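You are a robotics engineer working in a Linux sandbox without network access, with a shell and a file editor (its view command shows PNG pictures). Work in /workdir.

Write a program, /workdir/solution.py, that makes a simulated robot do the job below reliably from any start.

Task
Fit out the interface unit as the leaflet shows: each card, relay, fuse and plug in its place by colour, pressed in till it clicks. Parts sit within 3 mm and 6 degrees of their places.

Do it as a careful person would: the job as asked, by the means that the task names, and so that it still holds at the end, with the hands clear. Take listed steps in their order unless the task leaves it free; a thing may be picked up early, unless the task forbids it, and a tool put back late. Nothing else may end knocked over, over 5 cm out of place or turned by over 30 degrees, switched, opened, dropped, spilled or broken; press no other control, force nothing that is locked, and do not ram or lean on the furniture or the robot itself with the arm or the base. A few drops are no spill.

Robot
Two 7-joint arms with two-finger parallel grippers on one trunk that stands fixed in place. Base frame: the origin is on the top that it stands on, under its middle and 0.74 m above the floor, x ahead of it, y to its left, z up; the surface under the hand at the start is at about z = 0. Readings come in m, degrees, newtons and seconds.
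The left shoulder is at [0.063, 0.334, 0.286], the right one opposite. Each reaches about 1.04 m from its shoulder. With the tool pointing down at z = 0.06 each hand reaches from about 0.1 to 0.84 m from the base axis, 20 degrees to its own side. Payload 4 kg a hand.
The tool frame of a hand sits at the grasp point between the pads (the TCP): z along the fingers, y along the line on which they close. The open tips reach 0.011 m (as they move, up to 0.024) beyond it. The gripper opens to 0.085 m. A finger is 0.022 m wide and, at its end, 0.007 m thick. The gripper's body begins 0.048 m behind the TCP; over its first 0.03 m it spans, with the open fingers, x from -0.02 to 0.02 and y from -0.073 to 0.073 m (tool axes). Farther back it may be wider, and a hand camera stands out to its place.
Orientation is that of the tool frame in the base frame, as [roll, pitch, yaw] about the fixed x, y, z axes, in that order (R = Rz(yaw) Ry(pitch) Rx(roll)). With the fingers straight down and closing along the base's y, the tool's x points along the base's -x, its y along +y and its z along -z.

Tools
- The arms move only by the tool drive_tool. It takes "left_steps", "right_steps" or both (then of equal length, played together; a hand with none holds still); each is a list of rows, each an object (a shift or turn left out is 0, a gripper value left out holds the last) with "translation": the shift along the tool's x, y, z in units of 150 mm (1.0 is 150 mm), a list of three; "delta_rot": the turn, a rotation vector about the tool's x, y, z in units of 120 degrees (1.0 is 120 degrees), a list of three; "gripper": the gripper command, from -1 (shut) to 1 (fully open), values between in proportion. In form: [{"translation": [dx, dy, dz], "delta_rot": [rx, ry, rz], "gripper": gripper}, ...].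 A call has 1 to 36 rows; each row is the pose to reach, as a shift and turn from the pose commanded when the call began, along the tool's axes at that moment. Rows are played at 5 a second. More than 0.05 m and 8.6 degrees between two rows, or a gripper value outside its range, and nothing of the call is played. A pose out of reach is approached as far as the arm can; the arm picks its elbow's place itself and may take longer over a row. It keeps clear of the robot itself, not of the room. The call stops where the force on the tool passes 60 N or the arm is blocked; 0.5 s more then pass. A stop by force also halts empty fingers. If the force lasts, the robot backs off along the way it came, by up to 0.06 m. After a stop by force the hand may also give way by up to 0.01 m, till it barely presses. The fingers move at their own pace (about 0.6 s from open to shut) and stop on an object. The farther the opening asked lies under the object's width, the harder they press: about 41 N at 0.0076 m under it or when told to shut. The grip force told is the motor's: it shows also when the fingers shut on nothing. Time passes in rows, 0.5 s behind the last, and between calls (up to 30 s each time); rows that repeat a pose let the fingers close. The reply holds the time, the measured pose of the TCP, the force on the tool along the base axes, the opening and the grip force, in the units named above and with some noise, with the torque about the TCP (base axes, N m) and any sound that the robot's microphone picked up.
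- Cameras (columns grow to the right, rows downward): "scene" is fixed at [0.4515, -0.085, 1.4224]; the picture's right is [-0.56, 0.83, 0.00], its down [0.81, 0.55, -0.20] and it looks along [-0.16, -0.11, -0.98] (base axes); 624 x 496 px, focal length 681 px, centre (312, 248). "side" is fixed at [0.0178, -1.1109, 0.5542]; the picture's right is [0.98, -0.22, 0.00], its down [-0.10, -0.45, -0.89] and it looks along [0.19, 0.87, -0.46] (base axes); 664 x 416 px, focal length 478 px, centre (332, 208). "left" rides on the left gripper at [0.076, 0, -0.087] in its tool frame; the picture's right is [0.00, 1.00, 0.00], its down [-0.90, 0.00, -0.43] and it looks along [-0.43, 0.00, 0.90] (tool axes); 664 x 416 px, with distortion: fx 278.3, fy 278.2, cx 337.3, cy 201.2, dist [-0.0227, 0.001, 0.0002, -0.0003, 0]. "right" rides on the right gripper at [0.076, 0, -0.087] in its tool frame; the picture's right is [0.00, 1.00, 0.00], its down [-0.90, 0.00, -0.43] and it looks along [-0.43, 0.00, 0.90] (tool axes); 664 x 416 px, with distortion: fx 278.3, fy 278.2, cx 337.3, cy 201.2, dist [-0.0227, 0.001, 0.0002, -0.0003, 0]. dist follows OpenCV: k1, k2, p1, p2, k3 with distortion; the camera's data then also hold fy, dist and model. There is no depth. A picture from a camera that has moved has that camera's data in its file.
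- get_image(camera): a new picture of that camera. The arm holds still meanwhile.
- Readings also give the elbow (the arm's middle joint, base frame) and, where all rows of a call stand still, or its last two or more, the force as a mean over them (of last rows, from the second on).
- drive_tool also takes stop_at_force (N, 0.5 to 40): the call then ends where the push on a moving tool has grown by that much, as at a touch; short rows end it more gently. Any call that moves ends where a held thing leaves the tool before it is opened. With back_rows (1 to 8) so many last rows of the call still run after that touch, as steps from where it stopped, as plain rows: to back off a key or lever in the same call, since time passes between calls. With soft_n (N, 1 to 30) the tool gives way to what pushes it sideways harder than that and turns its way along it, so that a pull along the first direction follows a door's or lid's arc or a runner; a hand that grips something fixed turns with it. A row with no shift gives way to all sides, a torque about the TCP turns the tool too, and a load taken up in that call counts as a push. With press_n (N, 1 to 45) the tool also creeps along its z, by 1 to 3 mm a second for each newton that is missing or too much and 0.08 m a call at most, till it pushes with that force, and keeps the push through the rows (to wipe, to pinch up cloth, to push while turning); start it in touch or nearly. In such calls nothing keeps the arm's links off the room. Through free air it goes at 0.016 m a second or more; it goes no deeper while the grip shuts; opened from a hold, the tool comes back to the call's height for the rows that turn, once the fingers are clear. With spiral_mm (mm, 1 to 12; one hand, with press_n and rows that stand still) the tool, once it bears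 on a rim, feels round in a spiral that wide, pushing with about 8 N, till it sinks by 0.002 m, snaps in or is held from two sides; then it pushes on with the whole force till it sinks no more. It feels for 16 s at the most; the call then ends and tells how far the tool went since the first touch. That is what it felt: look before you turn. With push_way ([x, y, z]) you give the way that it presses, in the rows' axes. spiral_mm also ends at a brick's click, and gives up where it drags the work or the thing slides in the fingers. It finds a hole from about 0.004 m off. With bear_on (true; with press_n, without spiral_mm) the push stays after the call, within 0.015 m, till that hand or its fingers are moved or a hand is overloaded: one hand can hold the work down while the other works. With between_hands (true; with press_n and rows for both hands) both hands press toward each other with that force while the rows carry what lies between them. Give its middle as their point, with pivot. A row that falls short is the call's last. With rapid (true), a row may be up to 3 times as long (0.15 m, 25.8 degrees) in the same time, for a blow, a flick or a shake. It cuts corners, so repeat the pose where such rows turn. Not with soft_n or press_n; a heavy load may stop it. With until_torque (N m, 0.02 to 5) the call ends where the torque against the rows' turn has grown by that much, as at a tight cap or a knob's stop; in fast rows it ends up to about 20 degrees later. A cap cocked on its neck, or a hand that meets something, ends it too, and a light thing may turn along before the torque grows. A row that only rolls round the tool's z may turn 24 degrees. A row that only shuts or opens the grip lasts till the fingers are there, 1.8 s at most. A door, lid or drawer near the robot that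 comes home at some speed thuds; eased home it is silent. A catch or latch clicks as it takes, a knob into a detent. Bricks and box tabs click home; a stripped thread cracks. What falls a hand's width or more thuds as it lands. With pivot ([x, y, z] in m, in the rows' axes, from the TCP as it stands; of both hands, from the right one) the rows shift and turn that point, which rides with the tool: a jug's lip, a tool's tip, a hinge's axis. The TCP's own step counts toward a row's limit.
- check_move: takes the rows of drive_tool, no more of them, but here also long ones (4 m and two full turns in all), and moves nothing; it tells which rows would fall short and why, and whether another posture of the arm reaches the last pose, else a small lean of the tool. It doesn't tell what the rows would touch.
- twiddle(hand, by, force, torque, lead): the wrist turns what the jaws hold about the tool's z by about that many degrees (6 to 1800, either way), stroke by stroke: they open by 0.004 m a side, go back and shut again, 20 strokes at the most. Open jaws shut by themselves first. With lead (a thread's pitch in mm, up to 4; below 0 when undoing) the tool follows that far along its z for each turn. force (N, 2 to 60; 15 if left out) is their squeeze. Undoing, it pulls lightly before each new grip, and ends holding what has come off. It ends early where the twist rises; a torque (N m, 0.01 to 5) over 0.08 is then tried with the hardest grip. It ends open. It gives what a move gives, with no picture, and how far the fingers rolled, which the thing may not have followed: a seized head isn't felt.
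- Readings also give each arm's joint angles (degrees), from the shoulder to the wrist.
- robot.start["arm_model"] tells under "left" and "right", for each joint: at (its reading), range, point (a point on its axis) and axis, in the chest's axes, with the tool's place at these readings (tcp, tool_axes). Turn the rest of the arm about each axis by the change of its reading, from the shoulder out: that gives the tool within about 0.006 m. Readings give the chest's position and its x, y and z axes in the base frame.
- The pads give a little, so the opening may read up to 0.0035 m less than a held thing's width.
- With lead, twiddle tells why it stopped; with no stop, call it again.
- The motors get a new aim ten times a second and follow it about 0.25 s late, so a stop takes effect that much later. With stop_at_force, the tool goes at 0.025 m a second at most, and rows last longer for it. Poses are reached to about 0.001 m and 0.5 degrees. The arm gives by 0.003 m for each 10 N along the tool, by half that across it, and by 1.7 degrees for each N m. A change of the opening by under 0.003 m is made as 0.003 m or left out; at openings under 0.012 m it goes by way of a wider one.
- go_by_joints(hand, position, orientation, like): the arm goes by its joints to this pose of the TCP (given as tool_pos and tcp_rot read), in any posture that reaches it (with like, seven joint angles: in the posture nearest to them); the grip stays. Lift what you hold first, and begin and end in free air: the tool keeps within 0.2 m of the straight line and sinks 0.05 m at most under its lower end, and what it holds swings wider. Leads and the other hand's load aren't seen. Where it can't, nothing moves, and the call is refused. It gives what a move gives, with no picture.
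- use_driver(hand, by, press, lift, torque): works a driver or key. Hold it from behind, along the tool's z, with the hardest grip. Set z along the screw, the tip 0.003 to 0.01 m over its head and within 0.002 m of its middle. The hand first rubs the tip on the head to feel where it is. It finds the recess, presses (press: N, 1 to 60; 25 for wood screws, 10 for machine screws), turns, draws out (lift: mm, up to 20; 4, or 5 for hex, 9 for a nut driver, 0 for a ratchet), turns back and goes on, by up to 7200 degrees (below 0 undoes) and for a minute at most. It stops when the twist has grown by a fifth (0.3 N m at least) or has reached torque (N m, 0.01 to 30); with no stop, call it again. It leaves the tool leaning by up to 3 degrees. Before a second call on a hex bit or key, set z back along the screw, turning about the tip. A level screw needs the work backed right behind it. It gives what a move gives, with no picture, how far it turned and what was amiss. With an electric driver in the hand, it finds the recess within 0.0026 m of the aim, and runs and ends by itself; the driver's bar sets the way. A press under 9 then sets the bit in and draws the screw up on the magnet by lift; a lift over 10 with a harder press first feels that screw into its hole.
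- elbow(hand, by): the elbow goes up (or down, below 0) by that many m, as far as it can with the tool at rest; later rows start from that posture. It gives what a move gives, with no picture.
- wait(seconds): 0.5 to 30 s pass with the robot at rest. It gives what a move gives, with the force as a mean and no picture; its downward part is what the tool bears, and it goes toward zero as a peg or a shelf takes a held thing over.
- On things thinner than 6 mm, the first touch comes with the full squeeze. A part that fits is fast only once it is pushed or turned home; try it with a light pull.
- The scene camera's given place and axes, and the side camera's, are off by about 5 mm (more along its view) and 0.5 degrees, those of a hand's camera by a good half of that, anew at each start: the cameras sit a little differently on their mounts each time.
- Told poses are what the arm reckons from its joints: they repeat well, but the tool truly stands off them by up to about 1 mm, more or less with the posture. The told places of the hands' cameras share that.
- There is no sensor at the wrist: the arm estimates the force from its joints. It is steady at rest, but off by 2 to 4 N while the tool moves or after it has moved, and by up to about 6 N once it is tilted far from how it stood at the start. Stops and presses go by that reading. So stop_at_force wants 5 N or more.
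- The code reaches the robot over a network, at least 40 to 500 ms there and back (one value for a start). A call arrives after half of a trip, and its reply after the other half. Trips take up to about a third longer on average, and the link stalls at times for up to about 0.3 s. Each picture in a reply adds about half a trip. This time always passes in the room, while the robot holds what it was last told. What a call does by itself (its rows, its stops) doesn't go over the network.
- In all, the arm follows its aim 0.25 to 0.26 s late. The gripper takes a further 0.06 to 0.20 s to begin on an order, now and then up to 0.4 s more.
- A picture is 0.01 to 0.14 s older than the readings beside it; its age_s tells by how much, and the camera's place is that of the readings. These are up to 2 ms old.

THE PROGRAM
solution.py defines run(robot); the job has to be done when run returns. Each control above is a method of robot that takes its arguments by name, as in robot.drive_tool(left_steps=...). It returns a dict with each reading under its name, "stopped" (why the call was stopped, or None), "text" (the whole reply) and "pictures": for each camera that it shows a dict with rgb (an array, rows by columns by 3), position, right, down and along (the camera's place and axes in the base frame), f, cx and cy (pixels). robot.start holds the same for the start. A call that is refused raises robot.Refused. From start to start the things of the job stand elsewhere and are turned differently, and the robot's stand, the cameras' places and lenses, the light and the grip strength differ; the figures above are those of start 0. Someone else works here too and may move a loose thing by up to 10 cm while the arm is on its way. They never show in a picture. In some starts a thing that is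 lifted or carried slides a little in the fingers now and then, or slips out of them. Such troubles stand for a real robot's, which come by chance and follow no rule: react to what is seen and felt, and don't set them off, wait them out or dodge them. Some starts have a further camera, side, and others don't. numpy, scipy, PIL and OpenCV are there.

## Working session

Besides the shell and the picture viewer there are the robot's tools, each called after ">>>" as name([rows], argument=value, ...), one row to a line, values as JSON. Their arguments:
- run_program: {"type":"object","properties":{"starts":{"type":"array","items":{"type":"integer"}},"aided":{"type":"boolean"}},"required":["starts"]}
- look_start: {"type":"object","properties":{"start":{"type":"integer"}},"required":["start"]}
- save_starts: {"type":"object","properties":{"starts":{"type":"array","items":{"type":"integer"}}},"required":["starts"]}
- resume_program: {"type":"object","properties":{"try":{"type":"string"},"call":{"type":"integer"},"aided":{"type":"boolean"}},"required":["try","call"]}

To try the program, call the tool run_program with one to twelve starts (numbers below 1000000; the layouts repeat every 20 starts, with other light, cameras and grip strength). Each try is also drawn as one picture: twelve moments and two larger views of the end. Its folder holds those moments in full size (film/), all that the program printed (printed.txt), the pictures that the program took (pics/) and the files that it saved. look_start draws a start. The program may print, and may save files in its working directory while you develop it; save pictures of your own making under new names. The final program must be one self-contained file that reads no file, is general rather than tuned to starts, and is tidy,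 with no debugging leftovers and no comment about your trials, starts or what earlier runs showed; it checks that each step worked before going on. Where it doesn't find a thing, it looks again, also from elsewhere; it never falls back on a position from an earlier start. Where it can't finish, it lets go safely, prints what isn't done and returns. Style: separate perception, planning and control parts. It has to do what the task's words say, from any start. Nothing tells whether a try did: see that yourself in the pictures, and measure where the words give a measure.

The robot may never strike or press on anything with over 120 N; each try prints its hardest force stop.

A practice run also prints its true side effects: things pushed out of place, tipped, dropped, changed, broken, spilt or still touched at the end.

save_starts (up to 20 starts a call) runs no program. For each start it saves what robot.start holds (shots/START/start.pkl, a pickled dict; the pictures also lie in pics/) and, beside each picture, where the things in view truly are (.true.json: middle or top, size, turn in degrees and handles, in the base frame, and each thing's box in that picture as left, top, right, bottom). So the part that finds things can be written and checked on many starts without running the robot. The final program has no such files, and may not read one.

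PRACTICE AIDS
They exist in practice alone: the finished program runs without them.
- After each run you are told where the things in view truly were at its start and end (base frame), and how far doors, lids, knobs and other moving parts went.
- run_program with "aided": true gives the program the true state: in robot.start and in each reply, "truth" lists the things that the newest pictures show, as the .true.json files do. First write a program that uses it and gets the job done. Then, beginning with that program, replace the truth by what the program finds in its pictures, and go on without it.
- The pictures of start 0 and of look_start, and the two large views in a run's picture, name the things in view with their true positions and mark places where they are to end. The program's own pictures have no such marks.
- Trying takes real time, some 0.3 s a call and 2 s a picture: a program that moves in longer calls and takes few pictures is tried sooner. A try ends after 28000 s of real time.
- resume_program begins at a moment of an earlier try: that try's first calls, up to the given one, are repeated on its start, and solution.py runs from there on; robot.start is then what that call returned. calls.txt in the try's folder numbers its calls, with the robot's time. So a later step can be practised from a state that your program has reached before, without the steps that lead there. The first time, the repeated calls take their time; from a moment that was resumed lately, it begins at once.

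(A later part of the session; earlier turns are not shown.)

View /workdir/view/scenes0.png

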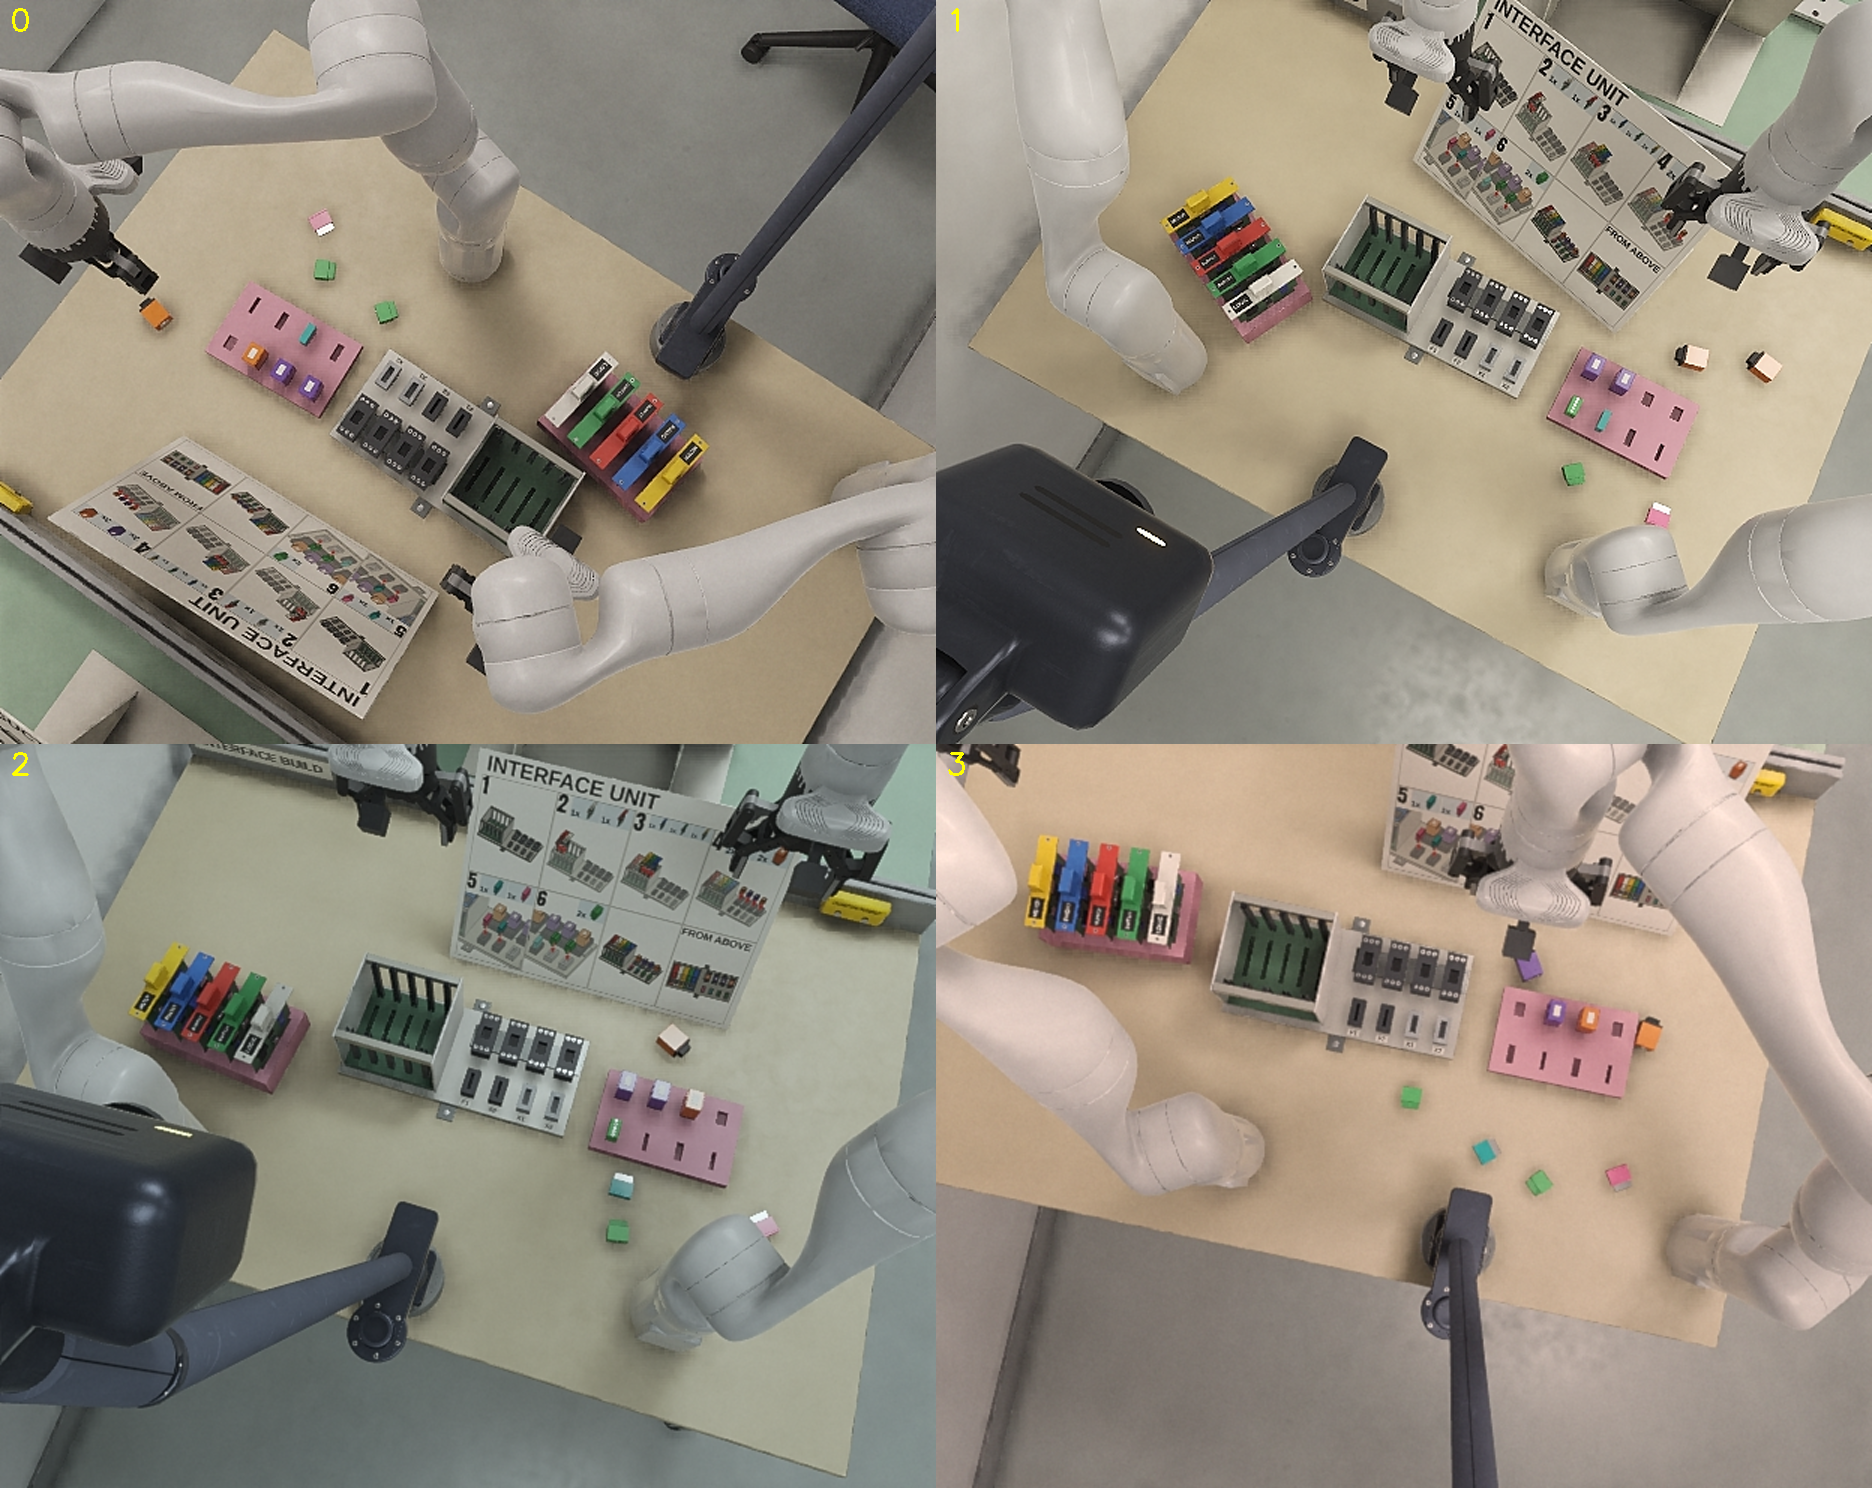

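View /workdir/view/scenes1.png

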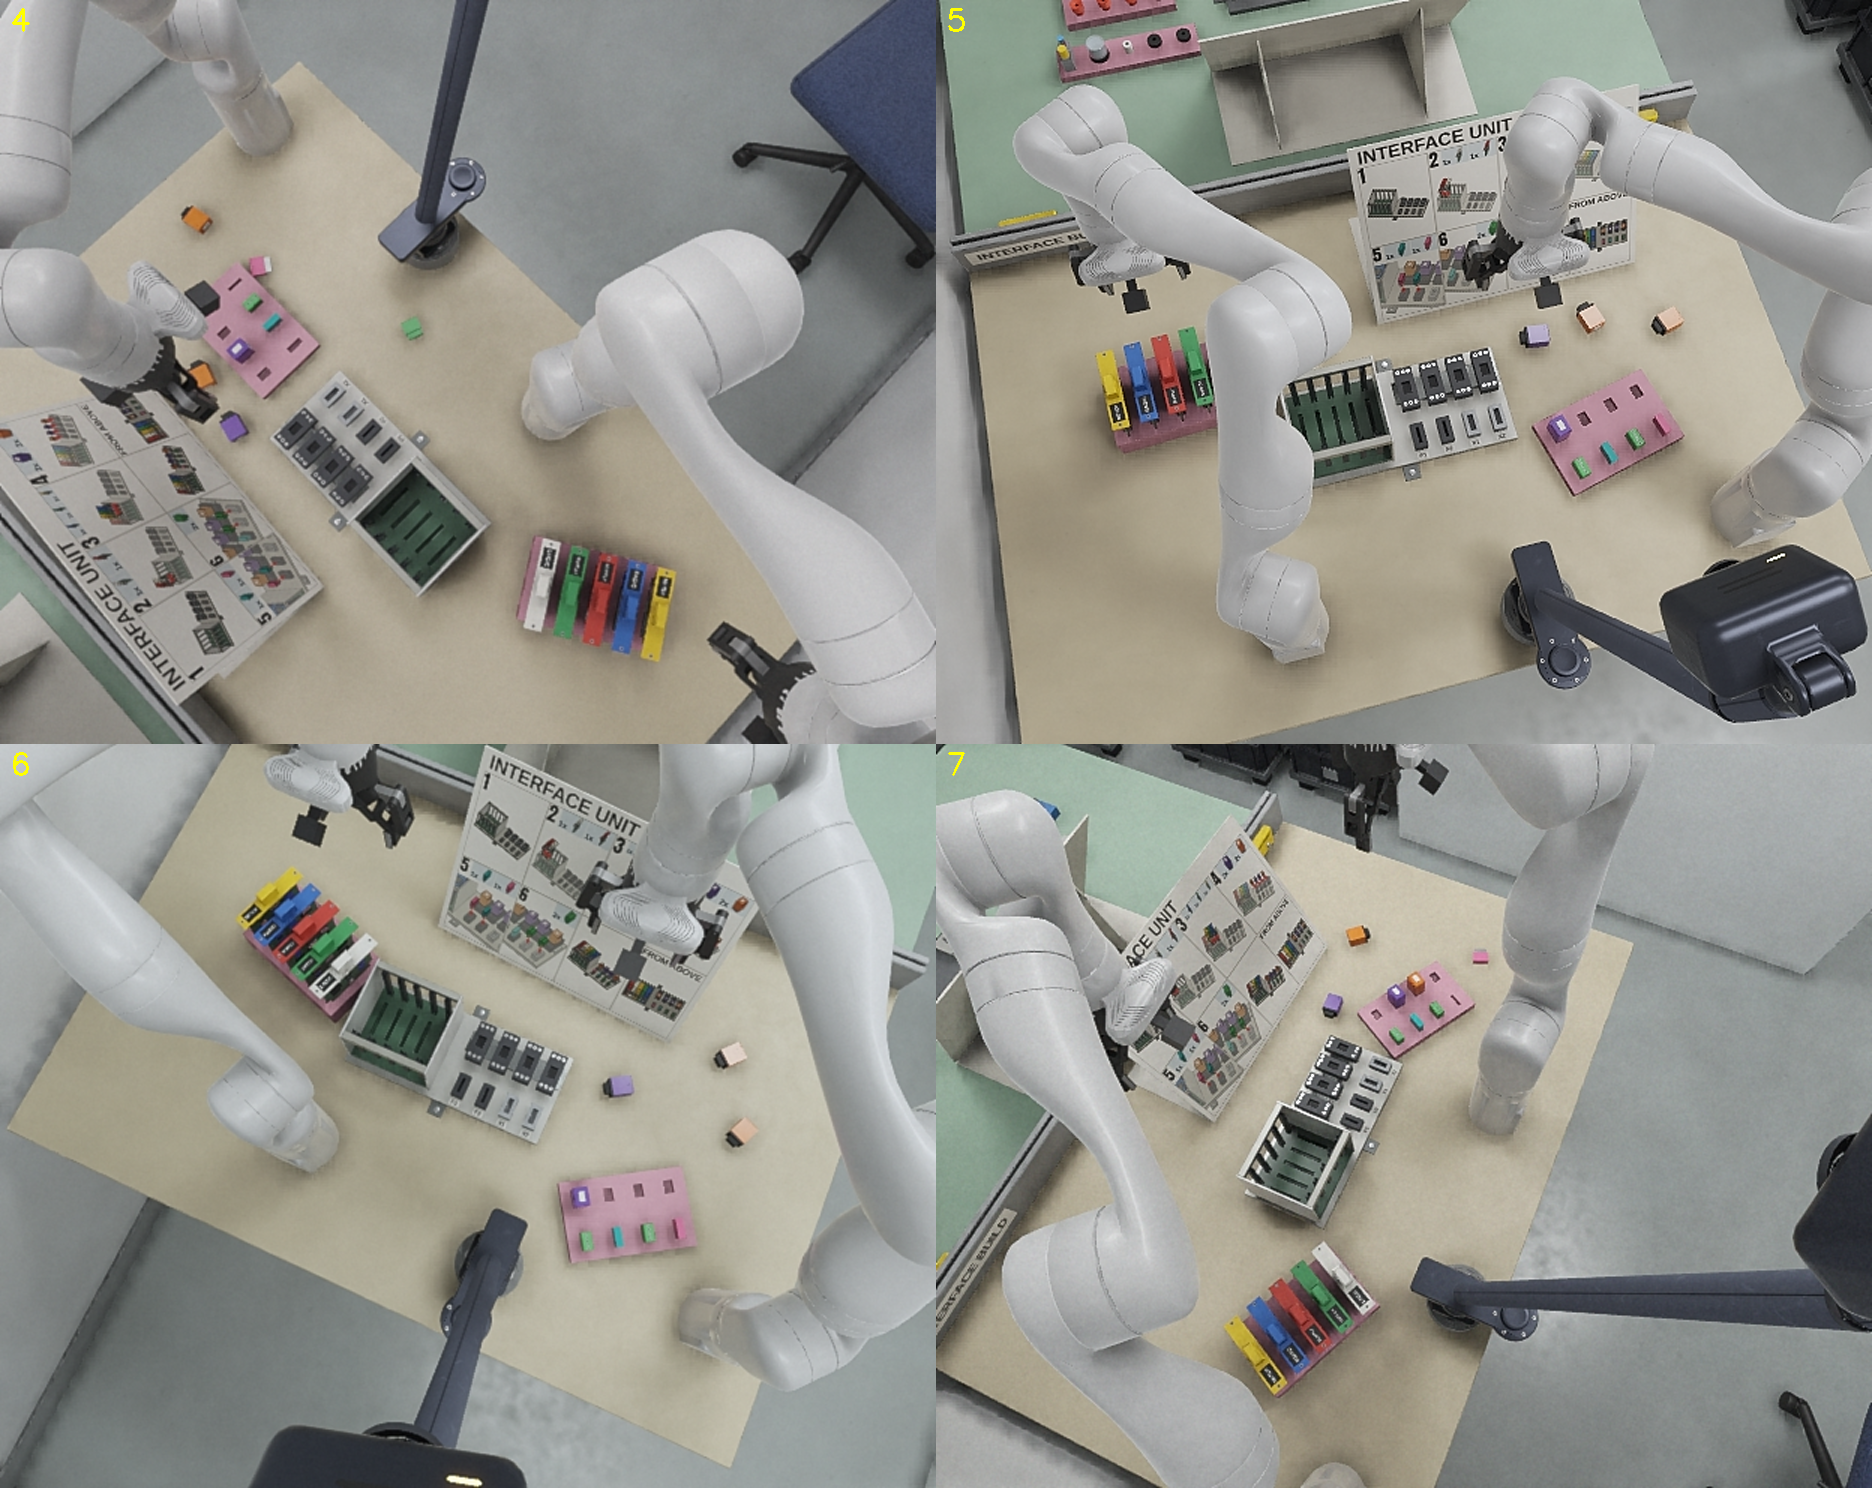

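```bash
cd /workdir; python3 -c "
import json,glob
for i in range(20):
    T={}
    for c in ['scene','side','left','right']:
        for t in json.load(open(f'shots/{i}/pics/000_{c}.true.json'))['things']:
            T[(t['name'],tuple(t['centre']))]=t
    print('---',i,len(T))
    out=[]
    for k,t in sorted(T.items()):
        if 'card' in t['name'] and t['name'].split()[0] not in ('yellow','white'): continue
        n=t['name'].replace('plug-in ','').replace('green terminal ','').replace('relay holder','HOLD')
        out.append(f\"{n} {t['centre'][0]:.2f},{t['centre'][1]:.2f} y{t['yaw']:.0f}\"+(f\" T{t['tilt']}\" if t['tilt']>5 else ''))
    print('; '.join(out))
"
```

```text
--- 0 15
plug 0.20,-0.49 y117 T90; plug 0.20,-0.38 y142 T90; leaflet 0.59,-0.30 y-87; orange relay 0.36,-0.49 y-86; orange relay 0.39,-0.65 y77 T90; pink fuse 0.15,-0.54 y64 T87; purple relay 0.36,-0.40 y-86; purple relay 0.36,-0.44 y-86; HOLD 0.33,-0.47 y-86; teal fuse 0.30,-0.45 y-86; white card 0.16,-0.08 y-100; yellow card 0.19,0.07 y-100
--- 1 16
plug 0.18,-0.27 y-141 T90; plug 0.27,-0.22 y-90; leaflet 0.55,-0.06 y-106; orange relay 0.42,-0.34 y-78 T90; orange relay 0.46,-0.44 y-103 T90; pink fuse 0.19,-0.40 y5 T87; purple relay 0.33,-0.27 y-90; purple relay 0.33,-0.22 y-90; HOLD 0.30,-0.29 y-90; teal fuse 0.27,-0.27 y-90; white card 0.19,0.24 y-115; yellow card 0.26,0.39 y-115
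--- 2 16
plug 0.14,-0.25 y10 T90; plug 0.27,-0.21 y-90; leaflet 0.57,-0.12 y-90; orange relay 0.33,-0.30 y-90; orange relay 0.43,-0.26 y60 T90; pink fuse 0.20,-0.43 y40 T87; purple relay 0.33,-0.25 y-90; purple relay 0.33,-0.21 y-90; HOLD 0.30,-0.28 y-90; teal fuse 0.20,-0.24 y1 T87; white card 0.25,0.28 y-96; yellow card 0.27,0.43 y-96
--- 3 16
plug 0.10,-0.10 y137 T90; plug 0.18,0.10 y-177 T90; leaflet 0.58,-0.00 y-91; orange relay 0.33,-0.11 y-90; orange relay 0.34,-0.20 y158 T90; pink fuse 0.13,-0.20 y-148 T87; purple relay 0.33,-0.07 y-90; purple relay 0.40,-0.02 y-149 T90; HOLD 0.30,-0.09 y-90; teal fuse 0.13,-0.02 y-50 T87; white card 0.36,0.47 y-86; yellow card 0.35,0.63 y-86
--- 4 16
plug 0.12,0.09 y70 T90; plug 0.27,-0.11 y-90; leaflet 0.57,0.06 y-93; orange relay 0.24,-0.29 y100 T90; orange relay 0.40,-0.09 y72 T90; pink fuse 0.22,-0.16 y147 T87; purple relay 0.33,-0.07 y-90; purple relay 0.42,0.00 y76 T90; HOLD 0.30,-0.09 y-90; teal fuse 0.27,-0.07 y-90; white card 0.26,0.49 y-59; yellow card 0.17,0.62 y-59
--- 5 16
plug 0.17,-0.12 y-76; plug 0.20,-0.21 y-76; leaflet 0.57,-0.10 y-89; orange relay 0.37,-0.32 y-75 T90; orange relay 0.41,-0.21 y-165 T90; pink fuse 0.21,-0.25 y-76; purple relay 0.24,-0.10 y-76; purple relay 0.40,-0.11 y-97 T90; HOLD 0.22,-0.18 y-76; teal fuse 0.19,-0.16 y-76; white card 0.43,0.35 y-87; yellow card 0.43,0.51 y-87
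--- 6 15
plug 0.09,-0.12 y-58; plug 0.14,-0.20 y-58; leaflet 0.54,0.08 y-95; orange relay 0.34,-0.27 y-24 T90; orange relay 0.45,-0.21 y-42 T90; pink fuse 0.16,-0.23 y-58; purple relay 0.14,-0.08 y-58; purple relay 0.33,-0.07 y-58 T90; teal fuse 0.11,-0.16 y-58; white card 0.31,0.37 y-109; yellow card 0.36,0.53 y-109
--- 7 15
plug 0.23,-0.47 y-120; plug 0.28,-0.39 y-120; leaflet 0.59,-0.32 y-93; orange relay 0.28,-0.50 y-120; orange relay 0.44,-0.57 y42 T90; pink fuse 0.20,-0.62 y-67 T87; purple relay 0.31,-0.46 y-120; purple relay 0.42,-0.40 y-85 T90; HOLD 0.27,-0.46 y-120; teal fuse 0.25,-0.42 y-120; white card 0.17,0.05 y-115; yellow card 0.24,0.20 y-115
--- 8 15
plug 0.22,-0.43 y-134 T90; plug 0.29,-0.51 y-90; leaflet 0.54,-0.43 y-82; orange relay 0.34,-0.65 y-70 T90; orange relay 0.36,-0.51 y-90; pink fuse 0.22,-0.55 y-45 T87; purple relay 0.36,-0.46 y-90; purple relay 0.36,-0.42 y-90; HOLD 0.33,-0.48 y-90; teal fuse 0.12,-0.38 y95 T87; white card 0.17,0.08 y-117; yellow card 0.24,0.22 y-117
--- 9 16
plug 0.11,-0.01 y-13 T90; plug 0.27,-0.21 y-90; leaflet 0.58,-0.04 y-92; orange relay 0.38,-0.34 y-33 T90; orange relay 0.43,-0.27 y126 T90; pink fuse 0.27,-0.33 y143 T87; purple relay 0.33,-0.12 y-90; purple relay 0.41,-0.19 y-107 T90; HOLD 0.30,-0.19 y-90; teal fuse 0.27,-0.17 y-90; white card 0.37,0.34 y-67; yellow card 0.31,0.49 y-67
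--- 10 16
plug 0.10,-0.03 y-42 T90; plug 0.27,-0.21 y-90; leaflet 0.59,0.04 y-90; orange relay 0.44,-0.15 y87 T90; orange relay 0.45,-0.26 y-118 T90; pink fuse 0.11,-0.25 y39 T87; purple relay 0.33,-0.17 y-90; purple relay 0.33,-0.12 y-90; HOLD 0.30,-0.19 y-90; teal fuse 0.11,-0.12 y-116 T87; white card 0.26,0.39 y-67; yellow card 0.20,0.54 y-67
--- 11 16
plug 0.08,-0.10 y-177 T90; plug 0.27,-0.21 y-90; leaflet 0.61,-0.00 y-93; orange relay 0.31,-0.35 y-3 T90; orange relay 0.33,-0.21 y-90; pink fuse 0.10,-0.24 y-142 T87; purple relay 0.40,-0.19 y-155 T90; purple relay 0.43,-0.13 y-98 T90; HOLD 0.30,-0.19 y-90; teal fuse 0.19,-0.23 y-41 T87; white card 0.28,0.36 y-95; yellow card 0.30,0.52 y-95
--- 12 16
plug 0.20,-0.21 y-94; plug 0.20,-0.12 y-94; leaflet 0.58,-0.12 y-90; orange relay 0.33,-0.29 y101 T90; orange relay 0.39,-0.26 y-146 T90; pink fuse 0.17,-0.38 y134 T87; purple relay 0.26,-0.17 y-94; purple relay 0.37,-0.16 y12 T90; HOLD 0.23,-0.19 y-94; teal fuse 0.20,-0.16 y-94; white card 0.25,0.29 y-96; yellow card 0.27,0.45 y-96
--- 13 16
plug 0.15,-0.08 y31 T90; plug 0.28,-0.12 y-97; leaflet 0.55,-0.04 y-102; orange relay 0.25,-0.28 y91 T90; orange relay 0.34,-0.13 y-97; pink fuse 0.07,-0.16 y-71 T87; purple relay 0.35,-0.08 y-97; purple relay 0.35,-0.04 y-97; HOLD 0.31,-0.10 y-97; teal fuse 0.28,-0.07 y-97; white card 0.26,0.48 y-73; yellow card 0.21,0.64 y-73
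--- 14 16
plug 0.11,0.00 y72 T90; plug 0.20,-0.10 y-117 T90; leaflet 0.61,0.03 y-88; orange relay 0.33,-0.26 y-90; orange relay 0.46,-0.12 y46 T90; pink fuse 0.28,-0.37 y108 T87; purple relay 0.33,-0.12 y-90; purple relay 0.39,-0.19 y-93 T90; HOLD 0.30,-0.19 y-90; teal fuse 0.27,-0.17 y-90; white card 0.32,0.39 y-107; yellow card 0.36,0.54 y-107
--- 15 16
plug 0.14,-0.12 y-86 T90; plug 0.30,-0.29 y-97; leaflet 0.54,-0.13 y-94; orange relay 0.37,-0.29 y-97; orange relay 0.44,-0.42 y120 T90; pink fuse 0.23,-0.34 y176 T87; purple relay 0.37,-0.25 y-97; purple relay 0.38,-0.20 y-97; HOLD 0.34,-0.27 y-97; teal fuse 0.31,-0.24 y-97; white card 0.27,0.25 y-123; yellow card 0.35,0.38 y-123
--- 16 15
plug 0.27,-0.51 y-90; plug 0.27,-0.42 y-90; leaflet 0.59,-0.30 y-94; orange relay 0.41,-0.49 y70 T90; orange relay 0.49,-0.56 y-45 T90; pink fuse 0.43,-0.60 y15 T87; purple relay 0.33,-0.47 y-90; purple relay 0.41,-0.42 y-122 T90; HOLD 0.30,-0.49 y-90; teal fuse 0.09,-0.45 y19 T87; white card 0.20,0.03 y-72; yellow card 0.15,0.18 y-72
--- 17 16
plug 0.13,-0.21 y125 T90; plug 0.27,-0.27 y-88; leaflet 0.57,-0.20 y-85; orange relay 0.33,-0.27 y-88; orange relay 0.40,-0.30 y-65 T90; pink fuse 0.28,-0.38 y10 T87; purple relay 0.33,-0.18 y-88; purple relay 0.33,-0.22 y-88; HOLD 0.30,-0.25 y-88; teal fuse 0.14,-0.31 y103 T87; white card 0.19,0.25 y-114; yellow card 0.26,0.40 y-114
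--- 18 16
plug 0.21,-0.08 y11 T90; plug 0.27,-0.21 y-90; leaflet 0.57,-0.13 y-89; orange relay 0.36,-0.32 y161 T90; orange relay 0.39,-0.22 y-87 T90; pink fuse 0.09,-0.23 y-175 T87; purple relay 0.33,-0.17 y-90; purple relay 0.42,-0.13 y49 T90; HOLD 0.30,-0.19 y-90; teal fuse 0.27,-0.17 y-90; white card 0.21,0.35 y-93; yellow card 0.22,0.51 y-93
--- 19 16
plug 0.10,0.01 y-110 T90; plug 0.14,-0.05 y29 T90; leaflet 0.57,0.01 y-81; orange relay 0.39,-0.11 y-75 T90; orange relay 0.40,-0.18 y132 T90; pink fuse 0.15,-0.14 y94 T87; purple relay 0.33,-0.02 y-90; purple relay 0.38,-0.05 y85 T90; HOLD 0.30,-0.09 y-90; teal fuse 0.19,0.02 y-113 T87; white card 0.25,0.48 y-58; yellow card 0.16,0.62 y-58
```

>>> look_start(start=2)

```text
clock: 0.0
left_tool_pos: [0.4429, 0.1223, 0.318]
left_tcp_rot: [-179.9, 0.0, -180.0]
left_wrist_force: [0.0, 0.0, 0.0]
left_moment: [0.0, 0.0, 0.0]
left_grip_width: 0.0852
left_grip_force: 0.1
left_joint angles: [6.4, 20.6, -31.8, 82.5, 10.8, 80.0, 141.6]
left_elbow: [0.2051, 0.3201, 0.6809]
right_tool_pos: [0.4626, -0.2857, 0.3588]
right_tcp_rot: [179.9, 0.1, -180.0]
right_wrist_force: [0.0, 0.0, 0.0]
right_moment: [0.0, 0.0, 0.0]
right_grip_width: 0.0852
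right_grip_force: 0.1
right_joint angles: [-39.5, 27.1, -73.1, 81.1, 25.8, 90.3, 148.5]
right_elbow: [0.197, -0.456, 0.6631]
chest position: [0.0001, -0.0001, 0.2857]
chest axes: [[1.0, 0.0, 0.0], [0.0, 1.0, 0.0], [0.0, 0.0, 1.0]]
pictures: runs/002_start2/pics/000_scene.png, runs/002_start2/pics/000_right.png, runs/002_start2/pics/000_left.png, runs/002_start2/pics/000_side.png
```

```bash
cd /workdir; python3 -c "
import json,glob
names={}
for i in range(20):
    for c in ['scene','side','left','right']:
        for t in json.load(open(f'shots/{i}/pics/000_{c}.true.json'))['things']:
            names.setdefault(t['name'],t)
for n,t in names.items(): print(t)
"; ls; ls pics
```

```text
{'name': 'red plug-in card', 'centre': [0.176, -0.005, 0.067], 'size': [0.024, 0.12, 0.121], 'yaw': -100.0, 'tilt': 2, 'foot_top_z': [0.006, 0.127], 'box': [393, 262, 443, 313]}
{'name': 'white plug-in card', 'centre': [0.163, -0.084, 0.067], 'size': [0.024, 0.12, 0.121], 'yaw': -100.0, 'tilt': 2, 'foot_top_z': [0.006, 0.127], 'box': [363, 234, 413, 285]}
{'name': 'yellow plug-in card', 'centre': [0.19, 0.074, 0.067], 'size': [0.024, 0.12, 0.121], 'yaw': -100.0, 'tilt': 2, 'foot_top_z': [0.006, 0.127], 'box': [423, 289, 473, 342]}
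{'name': 'green plug-in card', 'centre': [0.169, -0.044, 0.067], 'size': [0.024, 0.12, 0.121], 'yaw': -100.0, 'tilt': 2, 'foot_top_z': [0.006, 0.127], 'box': [378, 248, 427, 299]}
{'name': 'blue plug-in card', 'centre': [0.183, 0.034, 0.067], 'size': [0.024, 0.12, 0.121], 'yaw': -100.0, 'tilt': 2, 'foot_top_z': [0.006, 0.127], 'box': [408, 275, 458, 327]}
{'name': 'orange relay', 'centre': [0.363, -0.489, 0.03], 'size': [0.021, 0.028, 0.044], 'yaw': -86.0, 'tilt': 0, 'foot_top_z': [0.008, 0.052], 'box': [161, 228, 179, 247]}
{'name': 'purple relay', 'centre': [0.357, -0.397, 0.03], 'size': [0.021, 0.028, 0.044], 'yaw': -86.0, 'tilt': 0, 'foot_top_z': [0.008, 0.052], 'box': [199, 250, 216, 269]}
{'name': 'pink fuse', 'centre': [0.146, -0.535, 0.005], 'size': [0.011, 0.03, 0.032], 'yaw': 64.0, 'tilt': 87, 'foot_top_z': [-0.002, 0.011], 'box': [205, 139, 223, 158]}
{'name': 'teal fuse', 'centre': [0.296, -0.448, 0.022], 'size': [0.011, 0.03, 0.032], 'yaw': -86.0, 'tilt': 0, 'foot_top_z': [0.006, 0.038], 'box': [199, 215, 211, 231]}
{'name': 'green terminal plug', 'centre': [0.203, -0.379, 0.008], 'size': [0.015, 0.027, 0.029], 'yaw': 142.0, 'tilt': 90, 'foot_top_z': [0.0, 0.015], 'box': [250, 201, 266, 216]}
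{'name': 'relay holder', 'centre': [0.33, -0.468, 0.008], 'size': [0.19, 0.12, 0.016], 'yaw': -86.0, 'tilt': 0, 'foot_top_z': [0.0, 0.016], 'box': [136, 187, 242, 279]}
{'name': 'leaflet', 'centre': [0.595, -0.299, 0.133], 'size': [0.42, 0.193, 0.265], 'yaw': -87.0, 'tilt': 0, 'foot_top_z': [0.0, 0.265], 'box': [32, 290, 293, 479]}
{'name': 'card holder', 'centre': [0.228, 0.314, 0.02], 'size': [0.2, 0.12, 0.04], 'yaw': -115.0, 'tilt': 0, 'foot_top_z': [0.0, 0.04], 'box': [155, 128, 251, 229]}
pics
runs
shots
start0
view
```

View /workdir/runs/002_start2/pics/000_side.png

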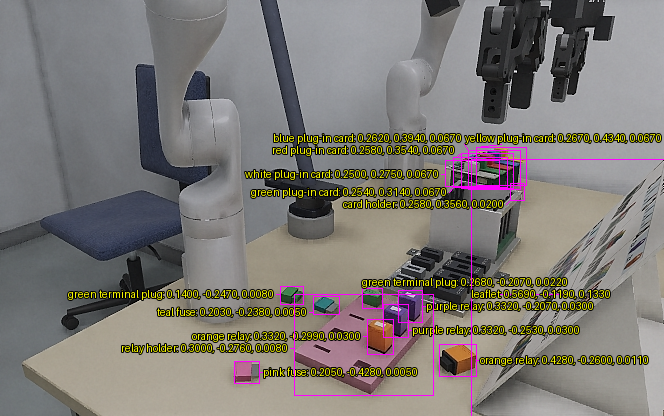

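```bash
cd /workdir; python3 -c "
import pickle, numpy as np, cv2
from PIL import Image
ims=[]
for i in range(8,20):
    s=pickle.load(open(f'shots/{i}/start.pkl','rb'))
    im=s['pictures']['scene']['rgb'].copy()
    cv2.putText(im,str(i),(10,30),0,1,(255,255,0),2)
    ims.append(im)
Image.fromarray(np.vstack([np.hstack(ims[3*k:3*k+3]) for k in range(4)])).save(f'view/scenesB.png')
"
```

```text
(no output)
```

View /workdir/view/scenesB.png

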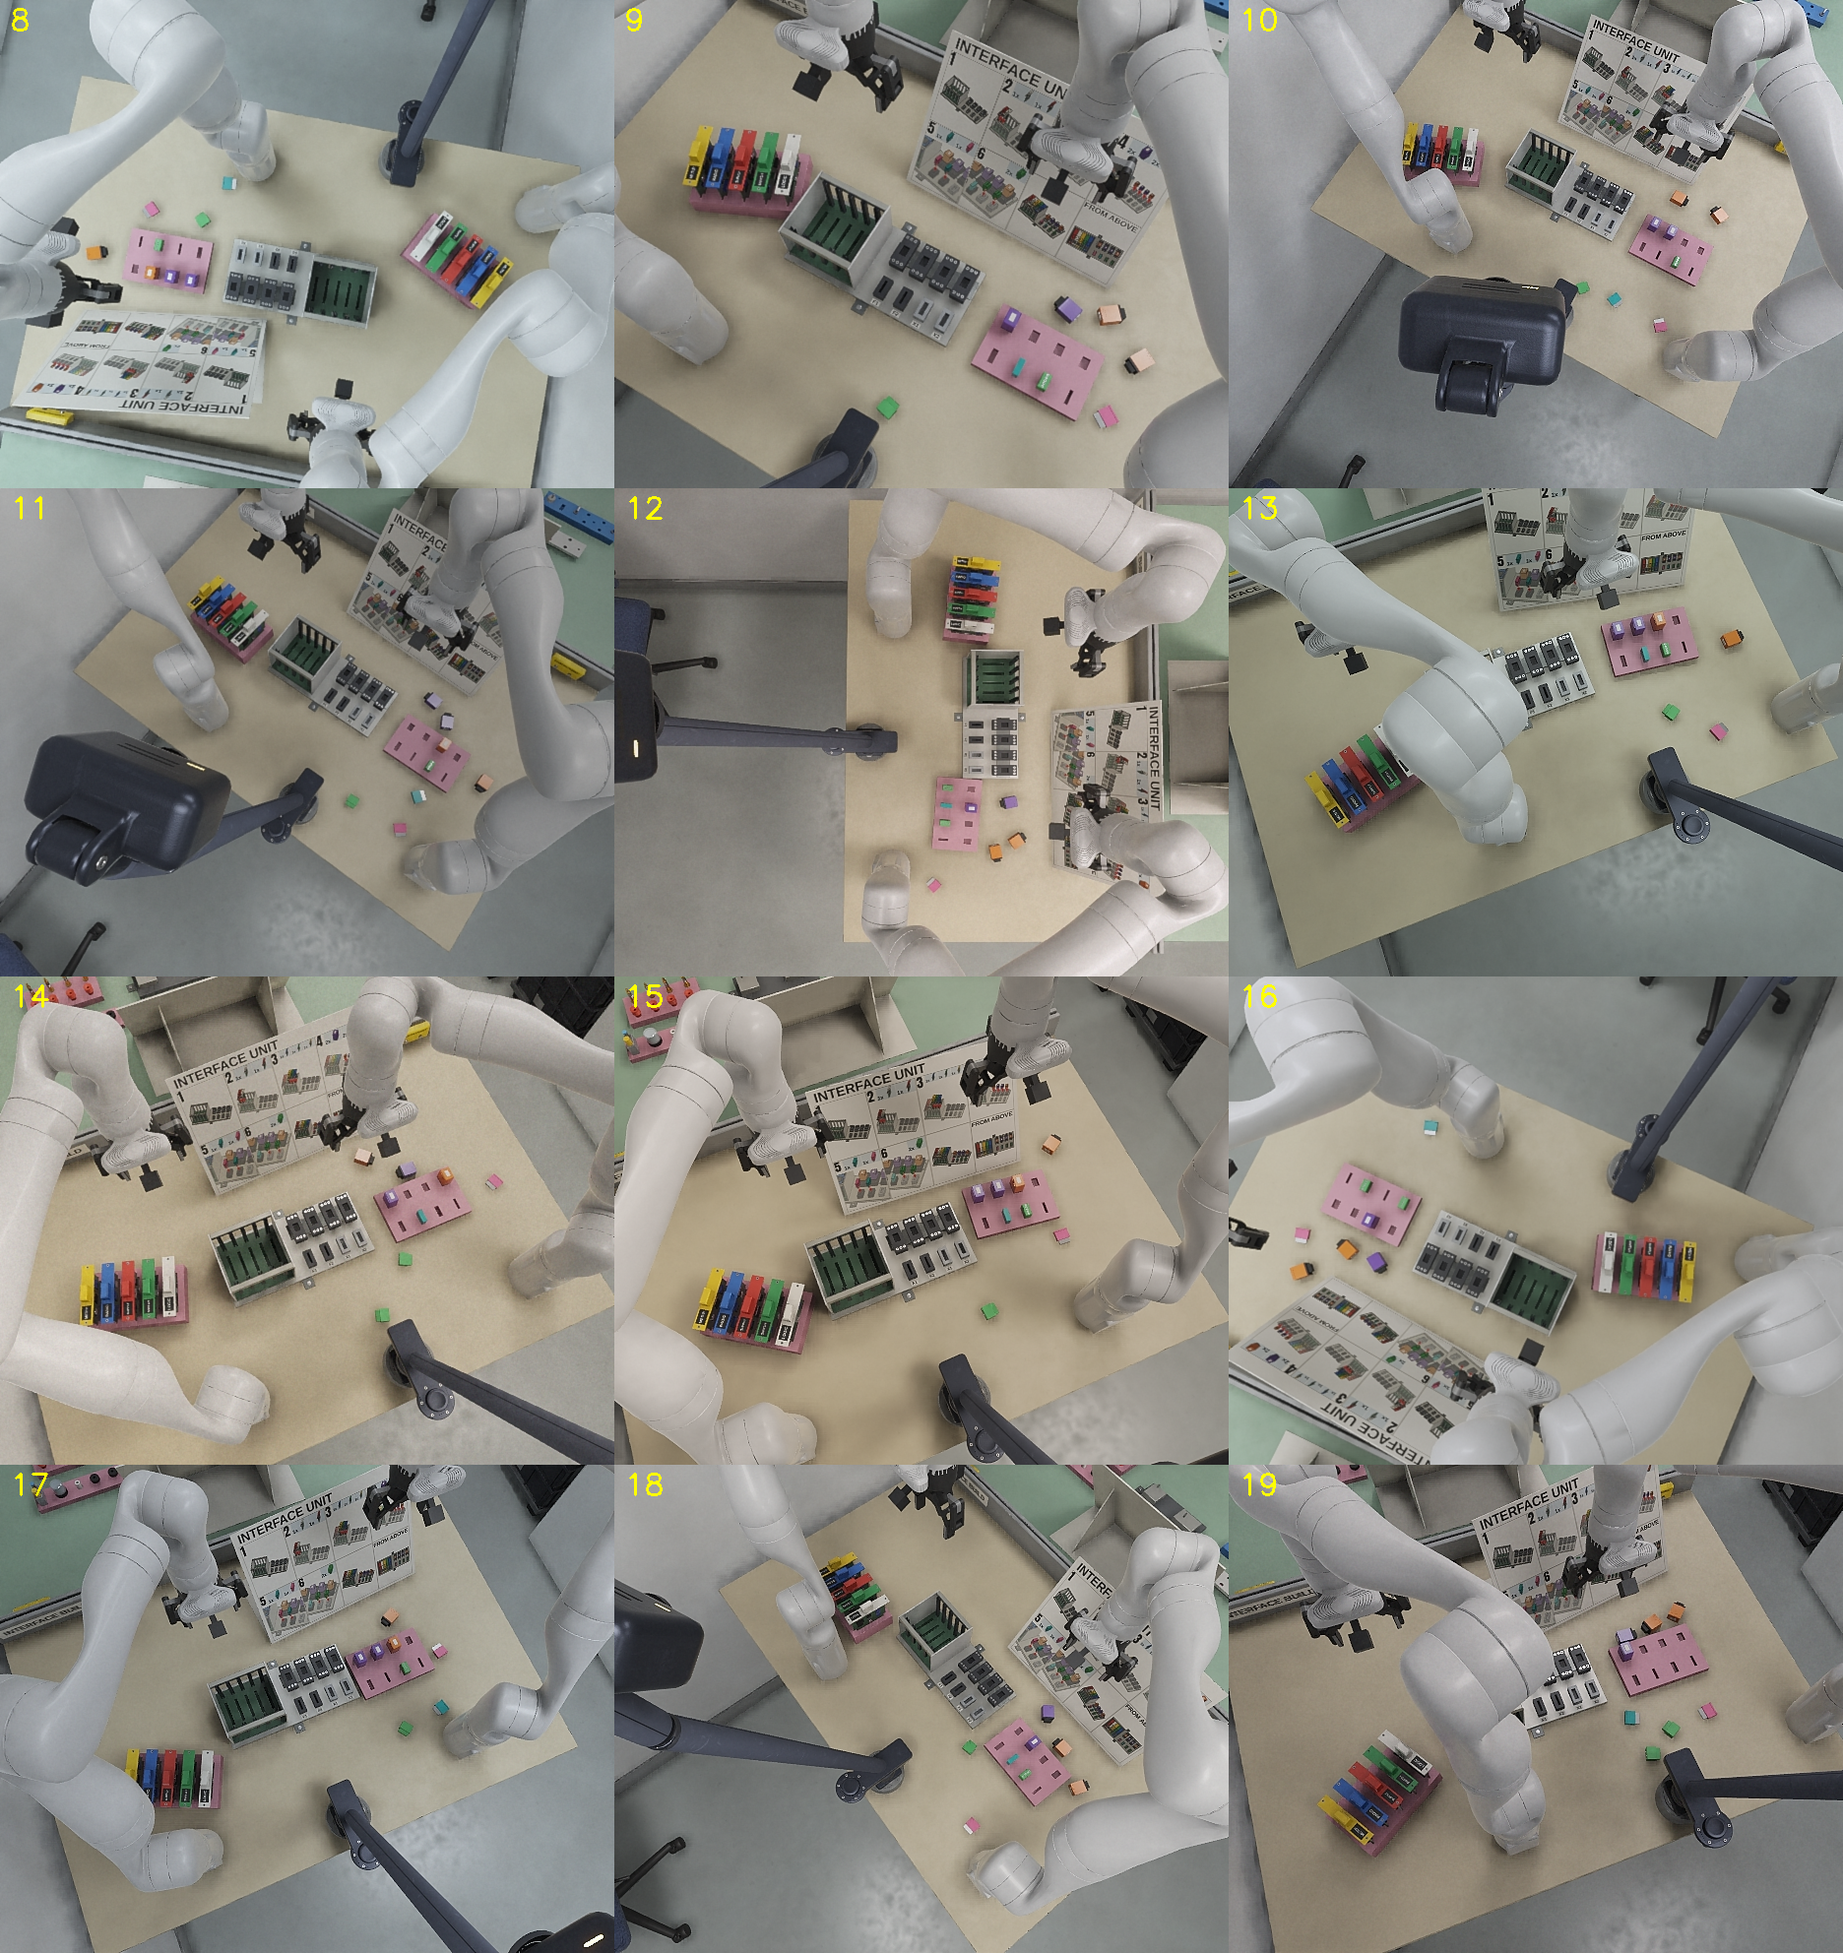

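```bash
mkdir -p /workdir/dev; cd /workdir; cat > dev/lib0.py <<'EOF'
import numpy as np, time, pickle, os
from scipy.spatial.transform import Rotation as Rot

def rot_of(rpy): return Rot.from_euler('xyz', rpy, degrees=True).as_matrix()
def Rz(d): return Rot.from_euler('z', d, degrees=True).as_matrix()
def Ry(d): return Rot.from_euler('y', d, degrees=True).as_matrix()
def Rx(d): return Rot.from_euler('x', d, degrees=True).as_matrix()
DOWN = np.diag([-1., 1., -1.])
CAM_P = np.array([0.076, 0, -0.087])
CAM_A = np.array([-0.43, 0, 0.903])

class Arm:
    def __init__(s, robot, hand):
        s.robot, s.hand = robot, hand
        s.take(robot.start)
    def take(s, r):
        s.r = r
        s.p = np.array(r[s.hand + '_tool_pos']); s.R = rot_of(r[s.hand + '_tcp_rot'])
        s.f = np.array(r[s.hand + '_wrist_force']); s.w = r[s.hand + '_grip_width']
        s.q = r[s.hand + '_joint angles']
    def rows(s, p, R, step=0.04, ang=7.5, grip=None):
        d = s.R.T @ (np.asarray(p) - s.p); rv = Rot.from_matrix(s.R.T @ R).as_rotvec(degrees=True)
        n = int(max(1, np.ceil(np.linalg.norm(d) / step), np.ceil(np.linalg.norm(rv) / ang)))
        out = []
        for i in range(1, n + 1):
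            row = {'translation': list(d * i / n / 0.15), 'delta_rot': list(rv * i / n / 120)}
            if grip is not None: row['gripper'] = grip
            out.append(row)
        return out
    def move(s, p, R=None, step=0.04, ang=7.5, grip=None, hold=0, **kw):
        R = s.R if R is None else R
        while True:
            rows = s.rows(p, R, step, ang, grip)
            last = len(rows) + hold <= 36
            rows = (rows + [rows[-1]] * hold)[:36]
            r = s.robot.drive_tool(**{s.hand + '_steps': rows}, **kw); s.take(r)
            if last or r['stopped']: break
        print(s.hand, 'move', np.round(p, 4), 'err', np.round((s.p - p) * 1000, 1), 'rot', round(np.degrees(Rot.from_matrix(s.R.T @ R).magnitude()), 2), 'F', s.f, 'w', s.w, 'stop', r['stopped'], list(r['pictures']), 't', r['clock'])
        return r
    def grip(s, w):
        g = float(np.clip(w / 0.085 * 2 - 1, -1, 1))
        r = s.robot.drive_tool(**{s.hand + '_steps': [{'gripper': g}]}); s.take(r)
        print(s.hand, 'grip', w, '->', s.w, r[s.hand + '_grip_force'])
        return r
    def look_at(s, target, dist, R, via=None):
        p = np.asarray(target) - R @ (CAM_A * dist + CAM_P)
        return s.move(p, R)
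    def pic(s, name=None):
        r = s.robot.get_image(camera=s.hand); s.take(r)
        pic = r['pictures'][s.hand]
        if name: pickle.dump({'pic': pic, 'p': s.p, 'R': s.R, 'truth': r.get('truth'), 'w': s.w}, open(name + '.pkl', 'wb'))
        return pic
EOF
cat > dev/exp1.py <<'EOF'
def run(robot):
    print(os.getcwd(), os.listdir('.'), [a for a in dir(robot) if not a.startswith('_')])
    L, R = Arm(robot, 'left'), Arm(robot, 'right')
    r = L.move([0.35, 0.3, 0.35], DOWN)
    print(r['text']); print(r.keys())
    n = np.array([-0.81, 0, 0.59]); up = np.array([0.59, 0, 0.81])
    c = np.array([0.569, -0.119, 0.133])
    T = Ry(-28) @ DOWN
    R.move([0.35, -0.25, 0.36], T)
    for k, (u, v) in enumerate([(-0.11, 0.05), (0.11, 0.05), (0.11, -0.09), (-0.11, -0.09)]):
        R.look_at(c + np.array([0, u, 0]) + up * v, 0.18, T)
        R.pic(f'leaf{k}')
    R.move([0.35, -0.2, 0.3], DOWN)
    T = Ry(20) @ DOWN
    R.look_at([0.3, -0.06, 0.02], 0.2, T); R.pic('sock0')
    R.look_at([0.3, -0.06, 0.02], 0.2, DOWN); R.pic('sock1')
    R.look_at([0.3, -0.26, 0.02], 0.2, DOWN); R.pic('hold')
    R.move(R.p + [0, 0, 0.1])
    R.look_at([0.428, -0.26, 0.01], 0.17, DOWN); R.pic('relay')
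    R.move(R.p + [0, 0, 0.1])
    R.look_at([0.19, -0.24, 0.01], 0.17, DOWN); R.pic('fuse')
    R.move([0.35, -0.3, 0.3], DOWN)
    L.look_at([0.26, 0.35, 0.12], 0.2, DOWN); L.pic('cards')
    L.look_at([0.3, 0.1, 0.11], 0.2, DOWN); L.pic('cage')
EOF
cat dev/lib0.py dev/exp1.py > solution.py
```

```text
(no output)
```

>>> run_program(starts=[2], aided=true)

```text
start 2: the program crashed; ended at 9 s after 4 calls; force stops 0; side effects: none; picture: runs/003_start2/film.png
truly, at the start (base frame, m): red plug-in card middle [0.258, 0.354, 0.067], turned -96.0 degrees; white plug-in card middle [0.25, 0.275, 0.067], turned -96.0 degrees; yellow plug-in card middle [0.267, 0.434, 0.067], turned -96.0 degrees; green plug-in card middle [0.254, 0.314, 0.067], turned -96.0 degrees; blue plug-in card middle [0.262, 0.394, 0.067], turned -96.0 degrees; orange relay middle [0.332, -0.299, 0.03], turned -90.0 degrees; purple relay middle [0.332, -0.207, 0.03], turned -90.0 degrees; purple relay middle [0.332, -0.253, 0.03], turned -90.0 degrees; orange relay middle [0.428, -0.26, 0.011], turned 60.0 degrees; pink fuse middle [0.205, -0.428, 0.005], turned 40.0 degrees; teal fuse middle [0.203, -0.238, 0.005], turned 1.0 degrees; green terminal plug middle [0.268, -0.207, 0.022], turned -90.0 degrees; green terminal plug middle [0.14, -0.247, 0.008], turned 10.0 degrees; leaflet middle [0.569, -0.119, 0.133], turned -90.0 degrees; relay holder middle [0.3, -0.276, 0.008], turned -90.0 degrees; card holder middle [0.258, 0.356, 0.02], turned -96.0 degrees
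truly, at the end (base frame, m): red plug-in card middle [0.258, 0.354, 0.067], turned -96.0 degrees; white plug-in card middle [0.25, 0.275, 0.067], turned -96.0 degrees; yellow plug-in card middle [0.267, 0.434, 0.067], turned -96.0 degrees; green plug-in card middle [0.254, 0.314, 0.067], turned -96.0 degrees; blue plug-in card middle [0.262, 0.394, 0.067], turned -96.0 degrees; orange relay middle [0.332, -0.299, 0.03], turned -90.0 degrees; purple relay middle [0.332, -0.207, 0.03], turned -90.0 degrees; purple relay middle [0.332, -0.253, 0.03], turned -90.0 degrees; orange relay middle [0.428, -0.26, 0.011], turned 60.0 degrees; pink fuse middle [0.205, -0.428, 0.005], turned 40.0 degrees; teal fuse middle [0.203, -0.238, 0.005], turned 1.0 degrees; green terminal plug middle [0.268, -0.207, 0.022], turned -90.0 degrees; green terminal plug middle [0.14, -0.247, 0.008], turned 10.0 degrees; leaflet middle [0.569, -0.119, 0.133], turned -90.0 degrees; card holder middle [0.258, 0.356, 0.02], turned -96.0 degrees; relay holder middle [0.3, -0.276, 0.008], turned -90.0 degrees
/workdir/runs/003_start2 ['.link', 'solution.py', 'printed.txt', 'pics'] ['Refused', 'start']
left move [0.35 0.3  0.35] err [-0.9 -0.3  0.8] rot 0.22 F [ 0.1 -0.3  0.3] w 0.0852 stop None [] t 2.0
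clock: 2.0
left_tool_pos: [0.3491, 0.2997, 0.3508]
left_tcp_rot: [-179.8, 0.1, -180.0]
left_wrist_force: [0.1, -0.3, 0.3]
left_moment: [0.15, 0.02, 0.3]
left_grip_width: 0.0852
left_grip_force: 0.1
left_joint angles: [-18.6, -2.4, -22.7, 100.6, -1.1, 81.5, 176.1]
left_elbow: [0.039, 0.329, 0.7061]
right_tool_pos: [0.4626, -0.2856, 0.3587]
right_tcp_rot: [179.9, 0.1, -180.0]
right_wrist_force: [0.0, 0.0, 0.0]
right_moment: [0.01, 0.01, 0.0]
right_grip_width: 0.0852
right_grip_force: 0.1
right_joint angles: [-39.5, 27.1, -73.1, 81.1, 25.8, 90.2, 148.5]
right_elbow: [0.197, -0.456, 0.6631]
left joints allow a turn about the tool's z of: [0.0, -350.0]
chest position: [0.0001, -0.0001, 0.2857]
chest axes: [[1.0, 0.0, 0.0], [0.0, 1.0, 0.0], [0.0, 0.0, 1.0]]
dict_keys(['stopped', 'text', 'clock', 'left_tool_pos', 'left_tcp_rot', 'left_wrist_force', 'left_moment', 'left_grip_width', 'left_grip_force', 'left_joint angles', 'left_elbow', 'right_tool_pos', 'right_tcp_rot', 'right_wrist_force', 'right_moment', 'right_grip_width', 'right_grip_force', 'right_joint angles', 'right_elbow', "left joints allow a turn about the tool's z of", 'chest position', 'chest axes', 'truth', 'pictures'])
right move [ 0.35 -0.25  0.36] err [ 0.  -0.3  0. ] rot 0.33 F [ 0.7 -0.2 -0.3] w 0.0852 stop None [] t 4.4
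right move [ 0.5618 -0.229   0.2395] err [-1.1  0.9  0.4] rot 0.1 F [ 0.6 -0.8 -0.5] w 0.0852 stop None [] t 8.5
Traceback (most recent call last):
  File "solution.py", line 64, in run
    R.pic(f'leaf{k}')
    ~~~~~^^^^^^^^^^^^
  File "solution.py", line 49, in pic
    r = s.robot.get_image(camera=s.hand); s.take(r)
                                          ~~~~~~^^^
  File "solution.py", line 18, in take
    s.p = np.array(r[s.hand + '_tool_pos']); s.R = rot_of(r[s.hand + '_tcp_rot'])
                   ~^^^^^^^^^^^^^^^^^^^^^^
KeyError: 'right_tool_pos'
```

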